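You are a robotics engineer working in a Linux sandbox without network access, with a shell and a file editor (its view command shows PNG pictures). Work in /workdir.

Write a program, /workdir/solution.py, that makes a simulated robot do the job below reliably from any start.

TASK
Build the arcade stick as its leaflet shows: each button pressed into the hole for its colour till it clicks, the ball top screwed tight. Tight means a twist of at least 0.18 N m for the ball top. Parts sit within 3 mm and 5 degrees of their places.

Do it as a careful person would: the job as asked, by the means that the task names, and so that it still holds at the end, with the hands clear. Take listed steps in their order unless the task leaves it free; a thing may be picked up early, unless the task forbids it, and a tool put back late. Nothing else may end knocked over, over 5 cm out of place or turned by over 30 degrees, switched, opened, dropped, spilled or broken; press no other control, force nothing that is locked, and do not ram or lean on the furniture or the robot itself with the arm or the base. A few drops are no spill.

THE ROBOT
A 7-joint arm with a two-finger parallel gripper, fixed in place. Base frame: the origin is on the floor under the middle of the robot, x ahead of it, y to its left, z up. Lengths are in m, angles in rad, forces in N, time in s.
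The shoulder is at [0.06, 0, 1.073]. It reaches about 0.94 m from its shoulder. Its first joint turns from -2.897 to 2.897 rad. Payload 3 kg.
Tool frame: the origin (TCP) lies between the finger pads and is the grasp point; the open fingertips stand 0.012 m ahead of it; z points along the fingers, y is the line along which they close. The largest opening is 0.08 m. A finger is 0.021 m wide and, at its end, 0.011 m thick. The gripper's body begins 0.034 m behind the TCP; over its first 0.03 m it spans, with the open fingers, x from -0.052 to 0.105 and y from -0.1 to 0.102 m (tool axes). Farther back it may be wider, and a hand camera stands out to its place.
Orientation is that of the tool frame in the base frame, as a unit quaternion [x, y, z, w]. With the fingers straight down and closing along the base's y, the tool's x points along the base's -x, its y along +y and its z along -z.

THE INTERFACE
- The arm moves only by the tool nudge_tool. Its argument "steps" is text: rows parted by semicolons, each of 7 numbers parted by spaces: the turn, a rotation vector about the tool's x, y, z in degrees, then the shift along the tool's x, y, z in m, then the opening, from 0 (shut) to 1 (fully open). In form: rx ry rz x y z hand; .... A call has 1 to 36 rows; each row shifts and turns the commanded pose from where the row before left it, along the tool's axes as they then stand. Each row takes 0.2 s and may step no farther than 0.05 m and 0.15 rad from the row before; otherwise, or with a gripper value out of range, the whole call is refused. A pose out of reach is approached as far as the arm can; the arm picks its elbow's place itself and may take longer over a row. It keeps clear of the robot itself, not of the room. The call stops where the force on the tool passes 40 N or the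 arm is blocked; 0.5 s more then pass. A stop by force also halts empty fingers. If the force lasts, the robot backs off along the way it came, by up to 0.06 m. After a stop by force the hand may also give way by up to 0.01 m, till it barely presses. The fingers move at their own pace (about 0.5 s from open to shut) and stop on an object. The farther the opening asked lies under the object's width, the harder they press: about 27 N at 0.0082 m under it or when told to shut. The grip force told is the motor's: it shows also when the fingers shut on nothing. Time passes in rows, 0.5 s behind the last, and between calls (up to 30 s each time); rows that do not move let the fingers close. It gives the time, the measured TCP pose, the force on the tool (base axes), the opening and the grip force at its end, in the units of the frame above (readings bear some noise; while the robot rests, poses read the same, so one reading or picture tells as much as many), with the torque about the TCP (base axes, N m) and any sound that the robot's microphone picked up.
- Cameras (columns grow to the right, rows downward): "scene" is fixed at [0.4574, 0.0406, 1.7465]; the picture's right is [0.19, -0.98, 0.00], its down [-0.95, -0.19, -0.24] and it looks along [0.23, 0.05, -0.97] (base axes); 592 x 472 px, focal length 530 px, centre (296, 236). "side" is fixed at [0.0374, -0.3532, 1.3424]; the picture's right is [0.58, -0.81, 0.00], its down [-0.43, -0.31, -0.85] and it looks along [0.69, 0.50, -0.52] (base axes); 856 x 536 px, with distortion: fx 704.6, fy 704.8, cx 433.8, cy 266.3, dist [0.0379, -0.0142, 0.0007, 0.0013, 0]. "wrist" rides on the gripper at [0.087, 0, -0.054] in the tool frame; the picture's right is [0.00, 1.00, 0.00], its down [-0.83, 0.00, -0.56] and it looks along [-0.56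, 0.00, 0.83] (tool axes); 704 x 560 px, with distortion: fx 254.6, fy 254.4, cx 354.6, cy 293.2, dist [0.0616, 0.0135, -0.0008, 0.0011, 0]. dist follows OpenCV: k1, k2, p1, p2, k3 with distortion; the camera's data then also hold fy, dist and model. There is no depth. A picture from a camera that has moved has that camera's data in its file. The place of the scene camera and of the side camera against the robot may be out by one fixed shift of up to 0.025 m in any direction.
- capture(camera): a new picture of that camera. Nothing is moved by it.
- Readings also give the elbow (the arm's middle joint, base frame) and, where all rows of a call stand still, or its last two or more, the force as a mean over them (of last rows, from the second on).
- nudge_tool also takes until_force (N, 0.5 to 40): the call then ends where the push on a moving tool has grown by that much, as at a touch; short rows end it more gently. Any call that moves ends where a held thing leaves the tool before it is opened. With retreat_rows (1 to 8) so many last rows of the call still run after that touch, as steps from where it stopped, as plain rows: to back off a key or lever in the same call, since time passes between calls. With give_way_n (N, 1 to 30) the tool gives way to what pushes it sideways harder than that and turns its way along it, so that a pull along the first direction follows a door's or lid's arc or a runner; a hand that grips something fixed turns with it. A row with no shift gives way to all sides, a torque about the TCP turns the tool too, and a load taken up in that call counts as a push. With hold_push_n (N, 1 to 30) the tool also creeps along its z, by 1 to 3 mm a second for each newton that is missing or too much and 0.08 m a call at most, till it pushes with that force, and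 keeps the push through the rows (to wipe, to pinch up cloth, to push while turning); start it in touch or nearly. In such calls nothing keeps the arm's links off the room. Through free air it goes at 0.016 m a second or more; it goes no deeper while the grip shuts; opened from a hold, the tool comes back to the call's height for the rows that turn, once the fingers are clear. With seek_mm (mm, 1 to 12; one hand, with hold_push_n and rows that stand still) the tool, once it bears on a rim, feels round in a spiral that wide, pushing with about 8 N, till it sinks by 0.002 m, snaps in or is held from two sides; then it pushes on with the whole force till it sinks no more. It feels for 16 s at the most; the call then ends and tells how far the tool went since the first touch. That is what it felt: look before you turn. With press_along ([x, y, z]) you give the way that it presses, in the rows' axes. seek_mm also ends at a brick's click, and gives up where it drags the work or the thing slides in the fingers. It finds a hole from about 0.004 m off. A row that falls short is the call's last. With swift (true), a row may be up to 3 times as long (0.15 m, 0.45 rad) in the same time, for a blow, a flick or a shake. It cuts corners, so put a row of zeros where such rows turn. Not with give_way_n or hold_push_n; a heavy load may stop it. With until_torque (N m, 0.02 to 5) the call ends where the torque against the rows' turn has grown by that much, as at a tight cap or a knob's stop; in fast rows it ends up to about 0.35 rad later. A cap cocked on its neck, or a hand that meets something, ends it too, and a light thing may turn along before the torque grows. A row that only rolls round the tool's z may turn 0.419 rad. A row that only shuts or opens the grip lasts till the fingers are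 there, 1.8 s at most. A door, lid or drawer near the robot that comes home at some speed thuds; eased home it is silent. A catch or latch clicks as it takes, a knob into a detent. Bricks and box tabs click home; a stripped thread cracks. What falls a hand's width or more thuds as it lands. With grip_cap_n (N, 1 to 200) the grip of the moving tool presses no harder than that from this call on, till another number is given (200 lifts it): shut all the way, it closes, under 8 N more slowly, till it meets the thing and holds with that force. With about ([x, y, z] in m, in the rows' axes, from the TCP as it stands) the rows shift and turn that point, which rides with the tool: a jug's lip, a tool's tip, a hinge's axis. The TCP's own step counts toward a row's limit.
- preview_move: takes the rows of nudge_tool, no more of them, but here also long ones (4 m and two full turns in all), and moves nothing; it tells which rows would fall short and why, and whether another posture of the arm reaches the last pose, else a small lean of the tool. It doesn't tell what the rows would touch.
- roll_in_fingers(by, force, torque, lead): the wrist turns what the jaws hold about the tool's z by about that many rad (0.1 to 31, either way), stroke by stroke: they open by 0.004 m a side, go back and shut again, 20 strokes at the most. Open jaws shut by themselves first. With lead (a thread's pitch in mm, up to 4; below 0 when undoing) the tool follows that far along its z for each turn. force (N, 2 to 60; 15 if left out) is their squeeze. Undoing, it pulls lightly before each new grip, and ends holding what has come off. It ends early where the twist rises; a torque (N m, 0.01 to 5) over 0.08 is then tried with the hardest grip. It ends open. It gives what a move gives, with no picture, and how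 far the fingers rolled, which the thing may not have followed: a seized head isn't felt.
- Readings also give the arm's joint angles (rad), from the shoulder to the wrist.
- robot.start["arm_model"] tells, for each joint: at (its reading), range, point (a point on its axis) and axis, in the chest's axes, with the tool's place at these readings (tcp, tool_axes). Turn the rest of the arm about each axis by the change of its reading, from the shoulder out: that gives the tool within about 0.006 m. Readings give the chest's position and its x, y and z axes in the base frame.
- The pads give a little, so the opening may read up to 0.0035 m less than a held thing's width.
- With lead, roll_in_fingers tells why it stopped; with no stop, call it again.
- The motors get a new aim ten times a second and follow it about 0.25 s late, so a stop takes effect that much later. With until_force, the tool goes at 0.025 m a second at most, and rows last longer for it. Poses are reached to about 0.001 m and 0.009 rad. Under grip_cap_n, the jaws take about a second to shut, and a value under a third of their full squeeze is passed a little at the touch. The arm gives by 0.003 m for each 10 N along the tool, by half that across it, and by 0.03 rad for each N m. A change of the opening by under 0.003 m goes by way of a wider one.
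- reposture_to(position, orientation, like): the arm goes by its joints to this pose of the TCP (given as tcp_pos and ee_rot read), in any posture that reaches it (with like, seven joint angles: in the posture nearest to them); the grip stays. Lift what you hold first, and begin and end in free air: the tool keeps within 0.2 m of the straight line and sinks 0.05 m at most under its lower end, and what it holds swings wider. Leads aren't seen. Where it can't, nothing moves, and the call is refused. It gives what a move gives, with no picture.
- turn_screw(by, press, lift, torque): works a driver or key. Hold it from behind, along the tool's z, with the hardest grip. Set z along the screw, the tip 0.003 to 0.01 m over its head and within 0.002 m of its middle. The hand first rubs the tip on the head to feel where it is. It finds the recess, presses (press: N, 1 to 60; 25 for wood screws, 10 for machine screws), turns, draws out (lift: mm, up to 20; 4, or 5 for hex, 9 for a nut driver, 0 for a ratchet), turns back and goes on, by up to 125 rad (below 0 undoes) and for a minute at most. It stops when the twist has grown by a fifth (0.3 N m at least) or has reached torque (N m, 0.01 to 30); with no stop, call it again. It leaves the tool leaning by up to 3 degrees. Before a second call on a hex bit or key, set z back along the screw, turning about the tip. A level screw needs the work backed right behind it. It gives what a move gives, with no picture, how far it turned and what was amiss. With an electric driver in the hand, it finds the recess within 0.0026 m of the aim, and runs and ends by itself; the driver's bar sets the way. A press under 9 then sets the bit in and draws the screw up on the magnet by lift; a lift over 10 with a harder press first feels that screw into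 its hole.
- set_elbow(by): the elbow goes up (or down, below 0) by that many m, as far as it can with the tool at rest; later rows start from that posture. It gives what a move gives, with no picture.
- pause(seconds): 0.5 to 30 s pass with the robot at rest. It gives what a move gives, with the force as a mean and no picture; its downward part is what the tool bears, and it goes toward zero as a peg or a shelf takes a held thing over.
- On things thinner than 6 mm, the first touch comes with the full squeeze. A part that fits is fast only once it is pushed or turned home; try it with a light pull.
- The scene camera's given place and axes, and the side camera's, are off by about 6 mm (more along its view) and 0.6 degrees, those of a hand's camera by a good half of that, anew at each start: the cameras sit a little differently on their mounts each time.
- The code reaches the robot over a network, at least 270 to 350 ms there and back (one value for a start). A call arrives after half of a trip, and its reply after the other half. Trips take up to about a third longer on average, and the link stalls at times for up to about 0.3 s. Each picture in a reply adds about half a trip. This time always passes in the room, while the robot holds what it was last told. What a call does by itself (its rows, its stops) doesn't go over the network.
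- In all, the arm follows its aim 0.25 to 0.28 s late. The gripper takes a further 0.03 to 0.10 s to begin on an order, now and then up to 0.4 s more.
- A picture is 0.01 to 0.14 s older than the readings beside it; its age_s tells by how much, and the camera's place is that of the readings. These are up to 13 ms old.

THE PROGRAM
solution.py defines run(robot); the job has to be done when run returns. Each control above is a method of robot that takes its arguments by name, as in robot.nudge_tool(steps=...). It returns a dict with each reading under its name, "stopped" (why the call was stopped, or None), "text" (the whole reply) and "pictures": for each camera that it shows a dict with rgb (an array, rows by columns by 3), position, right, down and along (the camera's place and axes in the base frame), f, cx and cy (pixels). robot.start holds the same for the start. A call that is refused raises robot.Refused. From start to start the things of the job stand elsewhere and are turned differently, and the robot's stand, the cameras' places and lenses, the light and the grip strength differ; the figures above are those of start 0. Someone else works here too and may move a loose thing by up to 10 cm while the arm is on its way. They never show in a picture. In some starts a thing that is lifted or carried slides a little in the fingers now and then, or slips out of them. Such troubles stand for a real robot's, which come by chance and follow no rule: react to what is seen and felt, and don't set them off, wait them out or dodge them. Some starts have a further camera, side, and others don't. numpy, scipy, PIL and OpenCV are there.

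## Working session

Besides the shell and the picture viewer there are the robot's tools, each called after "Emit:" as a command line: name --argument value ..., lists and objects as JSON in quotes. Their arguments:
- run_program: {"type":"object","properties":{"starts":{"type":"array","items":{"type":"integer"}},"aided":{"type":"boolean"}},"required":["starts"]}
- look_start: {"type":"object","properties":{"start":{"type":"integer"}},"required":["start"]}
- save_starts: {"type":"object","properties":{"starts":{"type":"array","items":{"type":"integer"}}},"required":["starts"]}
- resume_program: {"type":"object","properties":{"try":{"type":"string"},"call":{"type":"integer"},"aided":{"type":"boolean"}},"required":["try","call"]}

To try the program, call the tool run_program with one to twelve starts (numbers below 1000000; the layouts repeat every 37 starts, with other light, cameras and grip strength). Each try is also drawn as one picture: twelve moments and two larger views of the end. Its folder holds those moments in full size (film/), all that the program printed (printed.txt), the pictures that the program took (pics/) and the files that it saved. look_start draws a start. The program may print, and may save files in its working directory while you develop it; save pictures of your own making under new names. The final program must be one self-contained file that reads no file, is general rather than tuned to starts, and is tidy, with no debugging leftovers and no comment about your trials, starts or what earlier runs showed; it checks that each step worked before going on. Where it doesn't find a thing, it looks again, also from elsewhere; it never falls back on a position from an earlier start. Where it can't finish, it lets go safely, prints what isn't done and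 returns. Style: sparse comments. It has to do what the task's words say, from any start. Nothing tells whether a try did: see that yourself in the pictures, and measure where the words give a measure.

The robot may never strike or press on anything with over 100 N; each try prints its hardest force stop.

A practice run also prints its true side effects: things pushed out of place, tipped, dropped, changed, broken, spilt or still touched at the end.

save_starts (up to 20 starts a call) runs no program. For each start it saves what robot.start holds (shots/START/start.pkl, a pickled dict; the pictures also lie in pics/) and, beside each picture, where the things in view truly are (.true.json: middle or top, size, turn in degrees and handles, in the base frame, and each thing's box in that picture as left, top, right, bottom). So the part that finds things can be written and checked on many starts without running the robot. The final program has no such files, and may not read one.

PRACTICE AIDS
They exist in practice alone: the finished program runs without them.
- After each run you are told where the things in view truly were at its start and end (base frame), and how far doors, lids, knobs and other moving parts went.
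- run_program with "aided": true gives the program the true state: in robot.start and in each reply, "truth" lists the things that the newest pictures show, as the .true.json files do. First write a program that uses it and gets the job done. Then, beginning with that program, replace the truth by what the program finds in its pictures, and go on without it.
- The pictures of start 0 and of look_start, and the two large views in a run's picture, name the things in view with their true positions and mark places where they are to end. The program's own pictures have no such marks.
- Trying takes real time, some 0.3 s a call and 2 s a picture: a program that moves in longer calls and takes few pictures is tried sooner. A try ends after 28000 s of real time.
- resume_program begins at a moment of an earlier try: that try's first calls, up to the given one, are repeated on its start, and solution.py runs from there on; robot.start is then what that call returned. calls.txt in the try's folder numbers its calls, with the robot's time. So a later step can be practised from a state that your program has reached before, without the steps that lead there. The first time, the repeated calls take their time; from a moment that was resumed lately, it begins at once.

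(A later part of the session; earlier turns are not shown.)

```bash
cd /workdir && ls && wc -l src/*.py && cat src/c_job.py
```

```text
__pycache__
ba.py
build.py
cal.pkl
d1.py
d2.py
d3.py
d4.py
d5.py
d6.py
d7.py
ed.py
lg.py
m1.py
m2.py
m3.py
m4.py
m5.py
m6.py
m7.py
m8.py
mont.py
ortho.py
pics
rp.py
runs
shots
show.py
solution.py
src
start0
t1.py
t2.py
t3.py
t4.py
t5.py
tr.py
v
xlib.py
  717 src/a_see.py
  146 src/b_arm.py
  529 src/c_job.py
   79 src/dbg.py
   25 src/exp.py
    1 src/oracle.py
 1497 total


class Failed(Exception):
    """The job cannot be finished."""


class Setback(Exception):
    """A step went wrong and is to be begun again."""


TIGHT = 0.26
CRUISE = 0.14
DESK_GAP = 4
WRIST_RADIUS = 0.056
WANTED_GAP = 8 * MM
YAWS = np.radians(np.arange(0, 360, 7.5))
PITCHES = np.radians(np.arange(-35, 55, 5))


def upright_pitch(axis):
    """The pitch at which an axis, given in the tool's frame, is most nearly upright."""
    return np.arctan2(axis[..., 0], -axis[..., 2])


class Builder:
    def __init__(self, robot):
        self.robot, self.arm, self.scene = robot, Arm(robot), Scene()
        self.held = None  # a Part in the tool's frame
        self.held_width, self.ball_axis, self.view, self.spins = 0.0, UP, None, None

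    # Looking and moving

    def carried(self):
        if self.held is None:
            return None
        return Part(self.held.kind, self.arm.position + self.arm.axes @ self.held.centre, self.arm.axes @ self.held.axis)

    def look(self):
        return self.scene.prepare(self.arm.capture())

    def observe(self):
        view = self.look()
        view.case_seen = self.scene.update(view, self.carried())
        return view

    def polar(self, bearing, radius, height, spin=0.0, pitch=0.0):
        x, y = self.arm.shoulder[:2] + radius * about_z(bearing)[:2, 0]
        return np.array([x, y, self.scene.desk + height, bearing + spin, pitch])

    def hub(self):
        return self.polar(self.arm.bearing(self.scene.case), 0.42, 0.2)

    def gaps(self, poses, gap, but=None):
        points = poses[:, None, :3] + hand_points(gap) @ tool_axes(poses).transpose(0, 2, 1)
        return self.scene.gaps(points, but)

    def routes(self, goals, by_hub):
        """Waypoints to each goal: up, across (turning at the hub if asked) and down."""
        here, cruise = np.tile(self.arm.pose, (len(goals), 1)), self.scene.desk + CRUISE
        up, over = (at_height(poses, np.maximum(poses[:, 2], cruise)) for poses in (here, goals))
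        if not by_hub:
            return np.stack([here, up, over, goals], 1)
        hub = self.hub()
        turns = [np.c_[np.tile(hub[:3], (len(goals), 1)), poses[:, 3] - self.arm.bearing(poses) + hub[3], poses[:, 4]]
                 for poses in (here, goals)]
        return np.stack([here, up, *turns, over, goals], 1)

    def plan(self, goals, costs, gap, but=None):
        """The cheapest goal that the arm can get to without touching anything: its index and its route."""
        goals = self.arm.unwound(goals)
        gaps = self.gaps(goals, gap, but)
        costs = costs + (np.clip(1 - gaps / WANTED_GAP, 0, 1) ** 2).sum(1)
        costs = costs + 0.08 * np.abs(goals[:, 3] - self.arm.bearing(goals) + self.arm.joints[6])
        order = [i for i in np.argsort(costs) if gaps[i].min() > 0]
        for first in range(0, len(order), 60):
            batch, options = order[first:first + 60], []
            for by_hub in (False, True):
                routes = self.routes(goals[batch], by_hub)
                counts = (3, 8, 16, 8, 4) if by_hub else (3, 24, 4)
                paths = np.concatenate([np.linspace(routes[:, k], routes[:, k + 1], n + 1, axis=1)[:, 1:]
                                        for k, n in enumerate(counts)], 1)
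                able, balls, _ = self.arm.foresee(paths)
                room = np.min(self.scene.room_gaps(balls)[::3], (0, 3)) - WRIST_RADIUS
                able &= room.min(1) > min(8 * MM, room[:, 0].max())
                options += [(costs[batch[k]] + 0.15 * by_hub + np.clip(1 - room[k, -1] / 0.03, 0, 1) ** 2,
                             batch[k], routes[k], paths[k, 2:-3]) for k in np.flatnonzero(able)]
            for _, index, route, path in sorted(options, key=lambda option: option[0]):
                across = self.gaps(path, max(gap, self.arm.width)).min(1)
                if across.min() > min(across[0], across[-1], 6 * MM) - MM:
                    return index, route
        raise Setback("no free way")

    def move(self, *waypoints, **options):
        """Moves through free air."""
        stopped = self.arm.move(*waypoints, **options)
        self.check_hold()
        if stopped:
            raise Setback(stopped)

    def feel(self, goal, step, force=4.0):
        """Goes sideways, then slowly up or down to a pose, and tells whether something was touched on the way."""
        stopped = self.arm.move(at_height(goal, self.arm.position[2]), goal, step=step, until_force=force)
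        self.check_hold()
        return bool(stopped)

    def check_hold(self):
        if self.held and self.arm.width < 0.5 * self.held_width:
            self.held = None
            raise Setback("the part slipped out of the fingers")

    def travel(self, goals, costs=0.0):
        _, route = self.plan(np.atleast_2d(goals), costs, self.arm.width)
        self.move(*route[1:])

    def is_over(self, goal):
        pose = self.arm.pose
        return distance(pose, goal) < 10 * MM and np.abs(wrap(pose[3:] - goal[3:])).max() < 0.04

    def yaws(self):
        """The yaws to choose from, and a bonus for keeping the present one."""
        across = self.scene.walls[0][0]
        yaws = np.append(YAWS + np.arctan2(across[1], across[0]), self.arm.pose[3])
        bonus = np.append(np.zeros(len(YAWS)), -0.3)
        if self.held and self.held.kind == "ball":
            spin = wrap(yaws - self.arm.bearing(to_world(self.scene.case, SHAFT)) - 2.6)
            return yaws[np.abs(spin) < 0.7], bonus[np.abs(spin) < 0.7]
        return yaws, bonus

    def untwist(self):
        if self.arm.is_twisted() and not self.held:
            self.travel(raised(self.hub(), 0.08))
            try:
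                self.arm.untwist()
            except self.robot.Refused:
                pass

    # Surveying

    def find_case(self):
        scene, camera = self.scene, self.robot.start["pictures"]["scene"]
        middle = self.arm.bearing(camera["position"] + camera["along"] * (scene.desk - camera["position"][2])
                                  / camera["along"][2])
        for turn in np.radians([0, -30, 30, -65, 65]):
            self.swing_to(middle + turn)
            view = self.look()
            case, share, _ = scene.search_case(view, view.hand, (0, 1, 2, 3))
            if share > 0.6:
                scene.case, scene.desk = case, case[2] - CASE_HEIGHT
                return
        raise Failed("the case is nowhere to be seen")

    def swing_to(self, bearing):
        """Goes round the robot, high over the desk."""
        here = self.arm.pose
        start, count = self.arm.bearing(here), int(abs(bearing - self.arm.bearing(here)) / 0.3) + 2
        self.move(*(self.polar(b, 0.36, 0.44, spin) for b, spin in
                    zip(np.linspace(start, bearing, count), np.linspace(here[3] - start, 0, count))))

    def calibrate(self):
        """Looks at the panel with the hand turned and pitched, which shows how the camera really sits."""
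        scene, views, traced = self.scene, [], []
        shots = [(0, 0, 0.30), (0, 0, 0.20), (0, 30, 0.19), (90, 0, 0.17), (170, 0, 0.17), (170, -25, 0.19), (90, 15, 0.2)]
        for spin, pitch, height in shots * 4:
            pose = np.r_[scene.case[:2], scene.desk + height, self.arm.bearing(scene.case) + np.radians(spin),
                         np.radians(pitch)]
            pose[:2] -= 0.02 * tool_axes(pose)[:2, 0]
            self.move(pose)
            view = self.look()
            case, share, edges = scene.search_case(view, view.hand, (0, 1, 2, 3))
            if share < 0.6:
                continue
            if distance(case, scene.case) > 0.02 or abs(wrap(case[3] - scene.case[3])) > 0.04:
                views, traced = [], []
            scene.case = case
            scene.take_white(view)
            views, traced = views[1 - len(shots):] + [view], traced[1 - len(shots):] + [edges]
            if len(views) == len(shots) and scene.calibrate(views, traced):
                return
        raise Failed("the camera could not be calibrated on the case")

    def survey(self):
        """Maps the desk from high up, then looks it over from nearer."""
        scene, views = self.scene, []
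        bearing = self.arm.bearing(scene.case)
        self.move(at_height(self.arm.pose, scene.desk + 0.3))
        for turn in np.radians([-25, 0, 25]):
            self.swing_to(bearing + turn)
            views.append(self.look())
        self.move(np.r_[scene.case[:2], scene.desk + 0.32, bearing, 0])
        views.append(self.look())
        for view in views:
            scene.locate_case(view)
            scene.locate_stand(view)
            scene.gather(view)
        if not scene.map_desk(self.arm.shoulder):
            raise Failed("the desk could not be made out")
        for view in views:
            scene.update(view)
        self.tour(0.15, 0.0, 0.5)

    def tour(self, spread, spin, extent, wanted=None):
        """Looks over the desk round the case, place by place, or till a part of the wanted kind shows."""
        scene = self.scene
        points = scene.grid.points[::4, ::4].reshape(-1, 3)
        reach, away = (np.linalg.norm(points[:, :2] - place[:2], axis=1) for place in (self.arm.shoulder, scene.case))
        covered = np.min([scene.grid.read(image, points) for image in (scene.to_mat, scene.to_sheet, -scene.off_desk)], 0)
        free = (covered > 0.015) & (reach < 0.9) & (away < extent)
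        unseen = points[free & (box_distance(to_local(scene.case, points), CASE_HALF) > 0)]
        parts_side = to_world(scene.case, SHAFT)
        while len(unseen) and not (wanted and self.best(wanted)):
            near = np.linalg.norm(unseen[:, None] - unseen, axis=2) < spread
            best = np.argmax(near.sum(1) / (0.2 + np.linalg.norm(unseen - parts_side, axis=1)))
            target, unseen = unseen[near[best]].mean(0), unseen[~near[best]]
            view = near[best].sum() > 15 and self.view_from_above(target, spread + 0.07, spin)
            if view:
                scene.gather(view)
                scene.map_desk(self.arm.shoulder)

    def search(self, kind):
        for spread, spin, extent in ((0.13, 0.0, 0.5), (0.11, np.pi, 0.5), (0.13, np.pi / 2, 1.0)):
            self.tour(spread, spin, extent, kind)
            if self.best(kind):
                return self.best(kind)
        raise Failed(f"no {kind} part can be found")

    def view_from_above(self, target, height, spin):
        offsets = np.r_[[[0, 0]], 0.06 * circle(6), 0.12 * circle(8)]
        choices = lattice(np.arange(len(offsets)), np.radians([-60, 0, 60, 120, 180]), np.radians([0, 30]))
        shift = offsets[choices[:, 0].astype(int)]
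        goals = np.c_[target[:2] + shift, np.full(len(shift), self.scene.desk + height),
                      self.arm.bearing(target) + choices[:, 1], choices[:, 2]]
        try:
            self.travel(goals, 10 * np.linalg.norm(shift, axis=1) + 0.4 * np.abs(choices[:, 1] - spin)
                        + np.abs(choices[:, 2] - spin / 6))
        except Setback:
            return None
        return self.observe()

    def best(self, kind):
        parts = [part for part in self.scene.loose if part.kind == kind]
        return max(parts, key=lambda part: min(part.match, 0.75) - 0.05 * distance(part.centre, self.arm.position),
                   default=None)

    # Picking and placing

    def grasps(self, part):
        """Tool poses that grip a part, their costs, and the part's axis as each takes it."""
        shape, (yaws, bonus) = part.shape, self.yaws()
        if not part.stands:
            square = np.arctan2(part.axis[1], part.axis[0]) + np.array([0, np.pi])
            any_way = part.kind == "ball" or part.axis[2] < -0.9
            yaws, bonus = np.r_[square, yaws if any_way else []], np.r_[0, 0, bonus if any_way else []]
        ends = [1, -1] if part.kind == "sleeve" and not part.stands else [1]
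        which, pitch, end = lattice(np.arange(len(yaws)), PITCHES, ends).T
        which, axes = which.astype(int), end[:, None] * part.axis
        poses = np.c_[np.tile(part.centre, (len(pitch), 1)), yaws[which], pitch]
        if part.stands:
            poses[:, 2] += shape.grip_height - shape.height / 2
            return poses, bonus[which] + 1.2 * np.abs(pitch), axes
        poses[:, :3] += axes * 6.5 * MM * (part.kind != "ball")
        poses[:, 2] = np.maximum(poses[:, 2], self.scene.floor_under(part.centre, part.kind) + 18.5 * MM)
        held = np.einsum("ni,nij->nj", axes, tool_axes(poses))
        righted = np.c_[poses[:, :4], np.clip(upright_pitch(held), PITCHES[1], PITCHES[-2])]
        lean = np.arccos(np.clip((tool_axes(righted)[:, 2] * held).sum(1), -1, 1))
        return poses, bonus[which] + 0.3 * np.abs(pitch) + 3 * lean, axes

    def pick(self, kind):
        """Closes in on a part, looking again at each stage, and lifts it. Tells whether it stood upright."""
        arm, scene, stage = self.arm, self.scene, 0
        self.untwist()
        for _ in range(10):
            part = self.best(kind) or self.search(kind)
            if kind == "ball":
                self.orient_ball(part, stage)
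            goals, costs, axes = self.grasps(part)
            gap = 2 * part.shape.radius + 11 * MM
            index, route = self.plan(goals, costs, gap, part)
            goal, arm.gap = route[-1], gap
            if not self.is_over(goal) or stage == 0:
                self.move(*route[1:-1])
                stage = 1
            elif stage == 1 or distance(arm.position, goal) > 4 * MM:
                if self.feel(raised(goal, 0.03), 0.005):
                    raise Setback("something is in the way")
                stage = 2
            else:
                break
            self.view = self.observe()
        else:
            raise Setback("the part does not stay in place")
        if self.feel(goal, 0.002):
            raise Setback("the fingers met something")
        arm.grip(0.0)
        if abs(arm.width - 2 * part.shape.radius + 1.5 * MM) > 4 * MM:
            arm.grip(gap)
            raise Setback("the fingers missed the part")
        scene.loose.remove(part)
        self.look()
        self.held = Part(kind, (part.centre - arm.position) @ arm.axes * [1, 0, 1], axes[index] @ arm.axes)
        self.held_width = arm.width
        self.move(at_height(arm.pose, scene.desk + CRUISE))
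        return part.stands

    def orient_ball(self, ball, stage):
        axis = ball_axis(self.view, ball) if stage else None
        if axis is not None:
            self.ball_axis = axis
        ball.axis = self.ball_axis

    def pick_upright(self, kind, straight=False):
        """Picks a part up; one that lies is first stood up, and one that needs it is taken again from straight above."""
        for _ in range(8):
            stood = self.pick(kind)
            if stood and (not straight or abs(upright_pitch(self.held.axis)) < 0.03):
                return
            spot = self.set_down()
            if kind == "ball" and not stood:
                self.inspect_ball(spot)
        raise Setback("the part cannot be stood up")

    def let_go(self, gap):
        self.held = None
        self.arm.grip(gap)

    def holding_at(self, centres, yaws, pitch):
        """Tool poses that bring the held part's centre to these places."""
        poses = np.c_[np.broadcast_to(centres, (len(yaws), 3)), yaws, np.broadcast_to(pitch, len(yaws))]
        poses[:, :3] -= tool_axes(poses) @ self.held.centre
        return poses

    def free_spots(self):
        """Places on the desk with room all round, and their costs."""
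        scene = self.scene
        spots = scene.grid.points[::4, ::4].reshape(-1, 3)
        reach = np.linalg.norm(spots[:, :2] - self.arm.shoulder[:2], axis=1)
        room = np.minimum(np.delete(scene.gaps(spots[:, None]), DESK_GAP, 1).min(1), -scene.grid.read(scene.off_desk, spots))
        costs = 12 * np.clip(0.13 - room, 0, 1) + 6 * np.clip(np.abs(reach - 0.48) - 0.1, 0, 1)
        costs += 0.2 * np.linalg.norm(spots[:, :2] - self.arm.position[:2], axis=1)
        best = np.argsort(costs)[:12]
        return spots[best], costs[best]

    def set_down(self):
        """Puts the held part on a free piece of desk, as upright as the hand allows."""
        arm, scene, part = self.arm, self.scene, self.held
        gap, wanted = self.held_width + 8 * MM, upright_pitch(self.held.axis)
        pitches = np.append(PITCHES, np.clip(wanted, PITCHES[0], PITCHES[-1]))
        for stage in range(6):
            spots, costs = self.free_spots()
            spot, yaw, pitch = lattice(np.arange(len(spots)), np.append(YAWS[::2], arm.pose[3]), pitches).T
            spot = spot.astype(int)
            goals = self.holding_at(spots[spot], yaw, pitch)
            goals[:, 2] -= ((part.points - part.centre) @ tool_axes(goals)[:, 2].T).min(0)
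            costs = costs[spot] + 3 * np.abs(pitch - wanted) + 0.5 * (np.linalg.norm(goals[:, :2] - arm.position[:2], axis=1) > 0.005)
            _, route = self.plan(goals, costs, gap)
            if stage and self.is_over(route[-1]):
                break
            self.move(*route[1:-1])
            self.observe()
        if not self.feel(raised(route[-1], 6 * MM), 0.004):
            self.feel(raised(route[-1], -2 * MM), 0.6 * MM, 2.0)
        placed = self.carried()
        placed.match = 0.8
        scene.loose.append(placed)
        self.let_go(gap)
        self.move(raised(arm.pose, 0.03), step=0.01)
        if part.kind == "ball":
            self.ball_axis = placed.axis
        self.view = self.observe()
        return placed

    def inspect_ball(self, spot):
        """Looks at the ball from low down on all sides, to learn where its hole is."""
        first = np.arctan2(self.ball_axis[1], self.ball_axis[0])
        self.ball_axis = UP
        for yaw in first + np.radians([0, 60, 120, 180, 240, 300]):
            ball = self.best("ball")
            if ball is None:
                return
            pitches = np.radians([-30, -25, -20, -10, 0])
            goals = np.c_[np.tile(ball.centre + 8 * MM * UP, (len(pitches), 1)), 0 * pitches + yaw, pitches]
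            try:
                _, route = self.plan(goals, 4 * pitches, 0.08, ball)
            except Setback:
                continue
            self.arm.gap = 0.08
            self.move(*route[1:-1])
            self.feel(route[-1], 0.005)
            axis = ball_axis(self.look(), ball)
            if axis is not None:
                self.ball_axis = axis
                return

    def line_up(self, local, entry, heights):
        """Brings the held part over a place of the case, its underside just over the entry height. Gives the
        pose at which the underside would be level with the panel, and the least of the heights that is free."""
        arm, scene, stage = self.arm, self.scene, 0
        for _ in range(10):
            yaws, bonus = self.yaws()
            which, height = lattice(np.arange(len(yaws)), heights).T
            which = which.astype(int)
            centres = to_world(scene.case, local) + (height[:, None] + self.held.shape.height / 2) * UP
            index, route = self.plan(self.holding_at(centres, yaws[which], upright_pitch(self.held.axis)),
                                     bonus[which] + 150 * (height - min(heights)), self.held_width + 6 * MM)
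            level = raised(route[-1], -height[index])
            if not self.is_over(level) or stage == 0:
                self.move(*route[1:-1])
                stage = 1
            elif stage == 1 or distance(arm.position, level) > 3 * MM:
                if self.feel(raised(level, entry + 6 * MM), 0.005):
                    raise Setback("something is in the way")
                stage = 2
            else:
                return level, height[index]
            if not self.observe().case_seen:
                if stage == 1:
                    self.view_from_above(scene.case[:3], 0.28, 0.0)
                stage = 0
        raise Setback("the case cannot be made out")

    def insert(self, local, entry, lip, heights):
        """Lowers the held part past the lip on which it could catch, and lets it go."""
        arm, misses = self.arm, 0
        for _ in range(4):
            level, lowest = self.line_up(local, entry, heights)
            for _ in range(5):
                aside = np.pad(0.5 * MM * np.sqrt(misses % 13) * about_z(2.4 * misses)[:2, 0], (0, 3))
                touched = self.feel(raised(level + aside, lowest), MM, 3.0)
                if not touched or arm.position[2] - level[2] < lip - 3 * MM:
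                    self.let_go(self.held_width + 6 * MM)
                    self.move(raised(arm.pose, 0.02), step=0.01)
                    return
                misses += 1
                self.move(raised(arm.pose, 3 * MM))
        raise Setback("the part does not go in")

    def press_home(self, hole):
        """Presses a button with the shut fingers till it clicks."""
        arm, scene = self.arm, self.scene
        top = to_world(scene.case, HOLES[hole]) + (SHAPES["teal"].height - BUTTON_DEPTH + 12 * MM) * UP
        yaws, bonus = self.yaws()
        _, route = self.plan(np.c_[np.tile(top + 4 * MM * UP, (len(yaws), 1)), yaws, 0 * yaws], bonus, 0.0)
        goal, arm.gap = raised(route[-1], -4 * MM), 0.0
        self.move(*([] if self.is_over(goal) else route[1:-1]), raised(goal, 0.02))
        for force in (4, 10, 18, 26):
            if "snap" in arm.heard:
                break
            self.feel(raised(goal, -0.01), MM, force)
            self.move(raised(arm.pose, 5 * MM))
        self.move(raised(goal, 0.02))
        if "snap" not in arm.heard:
            raise Failed("a button does not click")

    def fit_button(self, hole):
        kind = BUTTON_PLAN[hole]
        self.pick_upright(kind)
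        self.arm.heard = ""
        self.insert(HOLES[hole], 0.0, 0.0, np.array([-11, -9, -7, -5, -3.5]) * MM)
        self.press_home(hole)
        self.scene.placed[hole] = kind, HOLES[hole] + (SHAPES[kind].height / 2 - BUTTON_DEPTH) * UP

    def fit_on_shaft(self, kind, lip, heights):
        self.pick_upright(kind)
        self.insert(SHAFT, SHAFT_HEIGHT, lip, np.array(heights) * MM)
        self.scene.placed[kind] = kind, SHAFT + SHAPES[kind].height / 2 * UP
        self.move(raised(self.arm.pose, 0.03))
        self.look()

    def start_thread(self):
        """Sets the ball on the shaft and turns it till a light pull shows that the thread has taken."""
        arm = self.arm
        for _ in range(2):
            level, _ = self.line_up(SHAFT, SHAFT_HEIGHT, [SHAFT_HEIGHT - 10 * MM])
            if not self.feel(raised(level, SHAFT_HEIGHT - 5 * MM), 0.6 * MM, 2.0):
                raise Setback("the ball does not meet the shaft")
            self.look()
            turns = np.linspace(0, -3.0, 16)[1:]
            arm.follow(self.holding_at(self.carried().centre, arm.pose[3] + turns, arm.pose[4]), hold_push_n=4)
            self.check_hold()
            self.look()
            top = arm.position[2]
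            if self.feel(raised(arm.pose, 5 * MM), 0.5 * MM, 3.0):
                self.move(at_height(arm.pose, top))
                return True
        return False

    def fit_ball(self):
        arm = self.arm
        self.pick_upright("ball", straight=True)
        self.spins = (2.0, 3.4)
        if not self.start_thread():
            self.inspect_ball(self.set_down())
            raise Setback("the thread does not take")
        self.held = None
        for _ in range(5):
            reply = self.robot.roll_in_fingers(by=20, force=20, torque=TIGHT, lead=1.0)
            arm.read(reply)
            if "twist" in reply["text"]:
                break
        self.scene.placed["ball"] = "ball", SHAFT + (28 * MM + SHAPES["ball"].height / 2) * UP
        arm.grip(0.05)
        self.move(raised(arm.pose, 0.06), step=0.01)

    def attempt(self, step, *arguments):
        for _ in range(6):
            try:
                return step(*arguments)
            except Setback as setback:
                reason = setback
                self.recover(setback)
        raise Failed(str(reason))

    def recover(self, setback):
        self.arm.move(at_height(self.arm.pose, max(self.arm.position[2], self.scene.desk + CRUISE)))
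        self.observe()
        if self.held:
            self.set_down()


def run(robot):
    builder = Builder(robot)
    builder.find_case()
    builder.calibrate()
    builder.survey()
    for hole in range(9):
        builder.attempt(builder.fit_button, hole)
    builder.attempt(builder.fit_on_shaft, "sleeve", 25 * MM, [4])
    builder.attempt(builder.fit_on_shaft, "washer", 28 * MM, [8, 10, 12, 15, 18])
    builder.attempt(builder.fit_ball)
    builder.view_from_above(builder.scene.case[:3], 0.28, 0.0)
```

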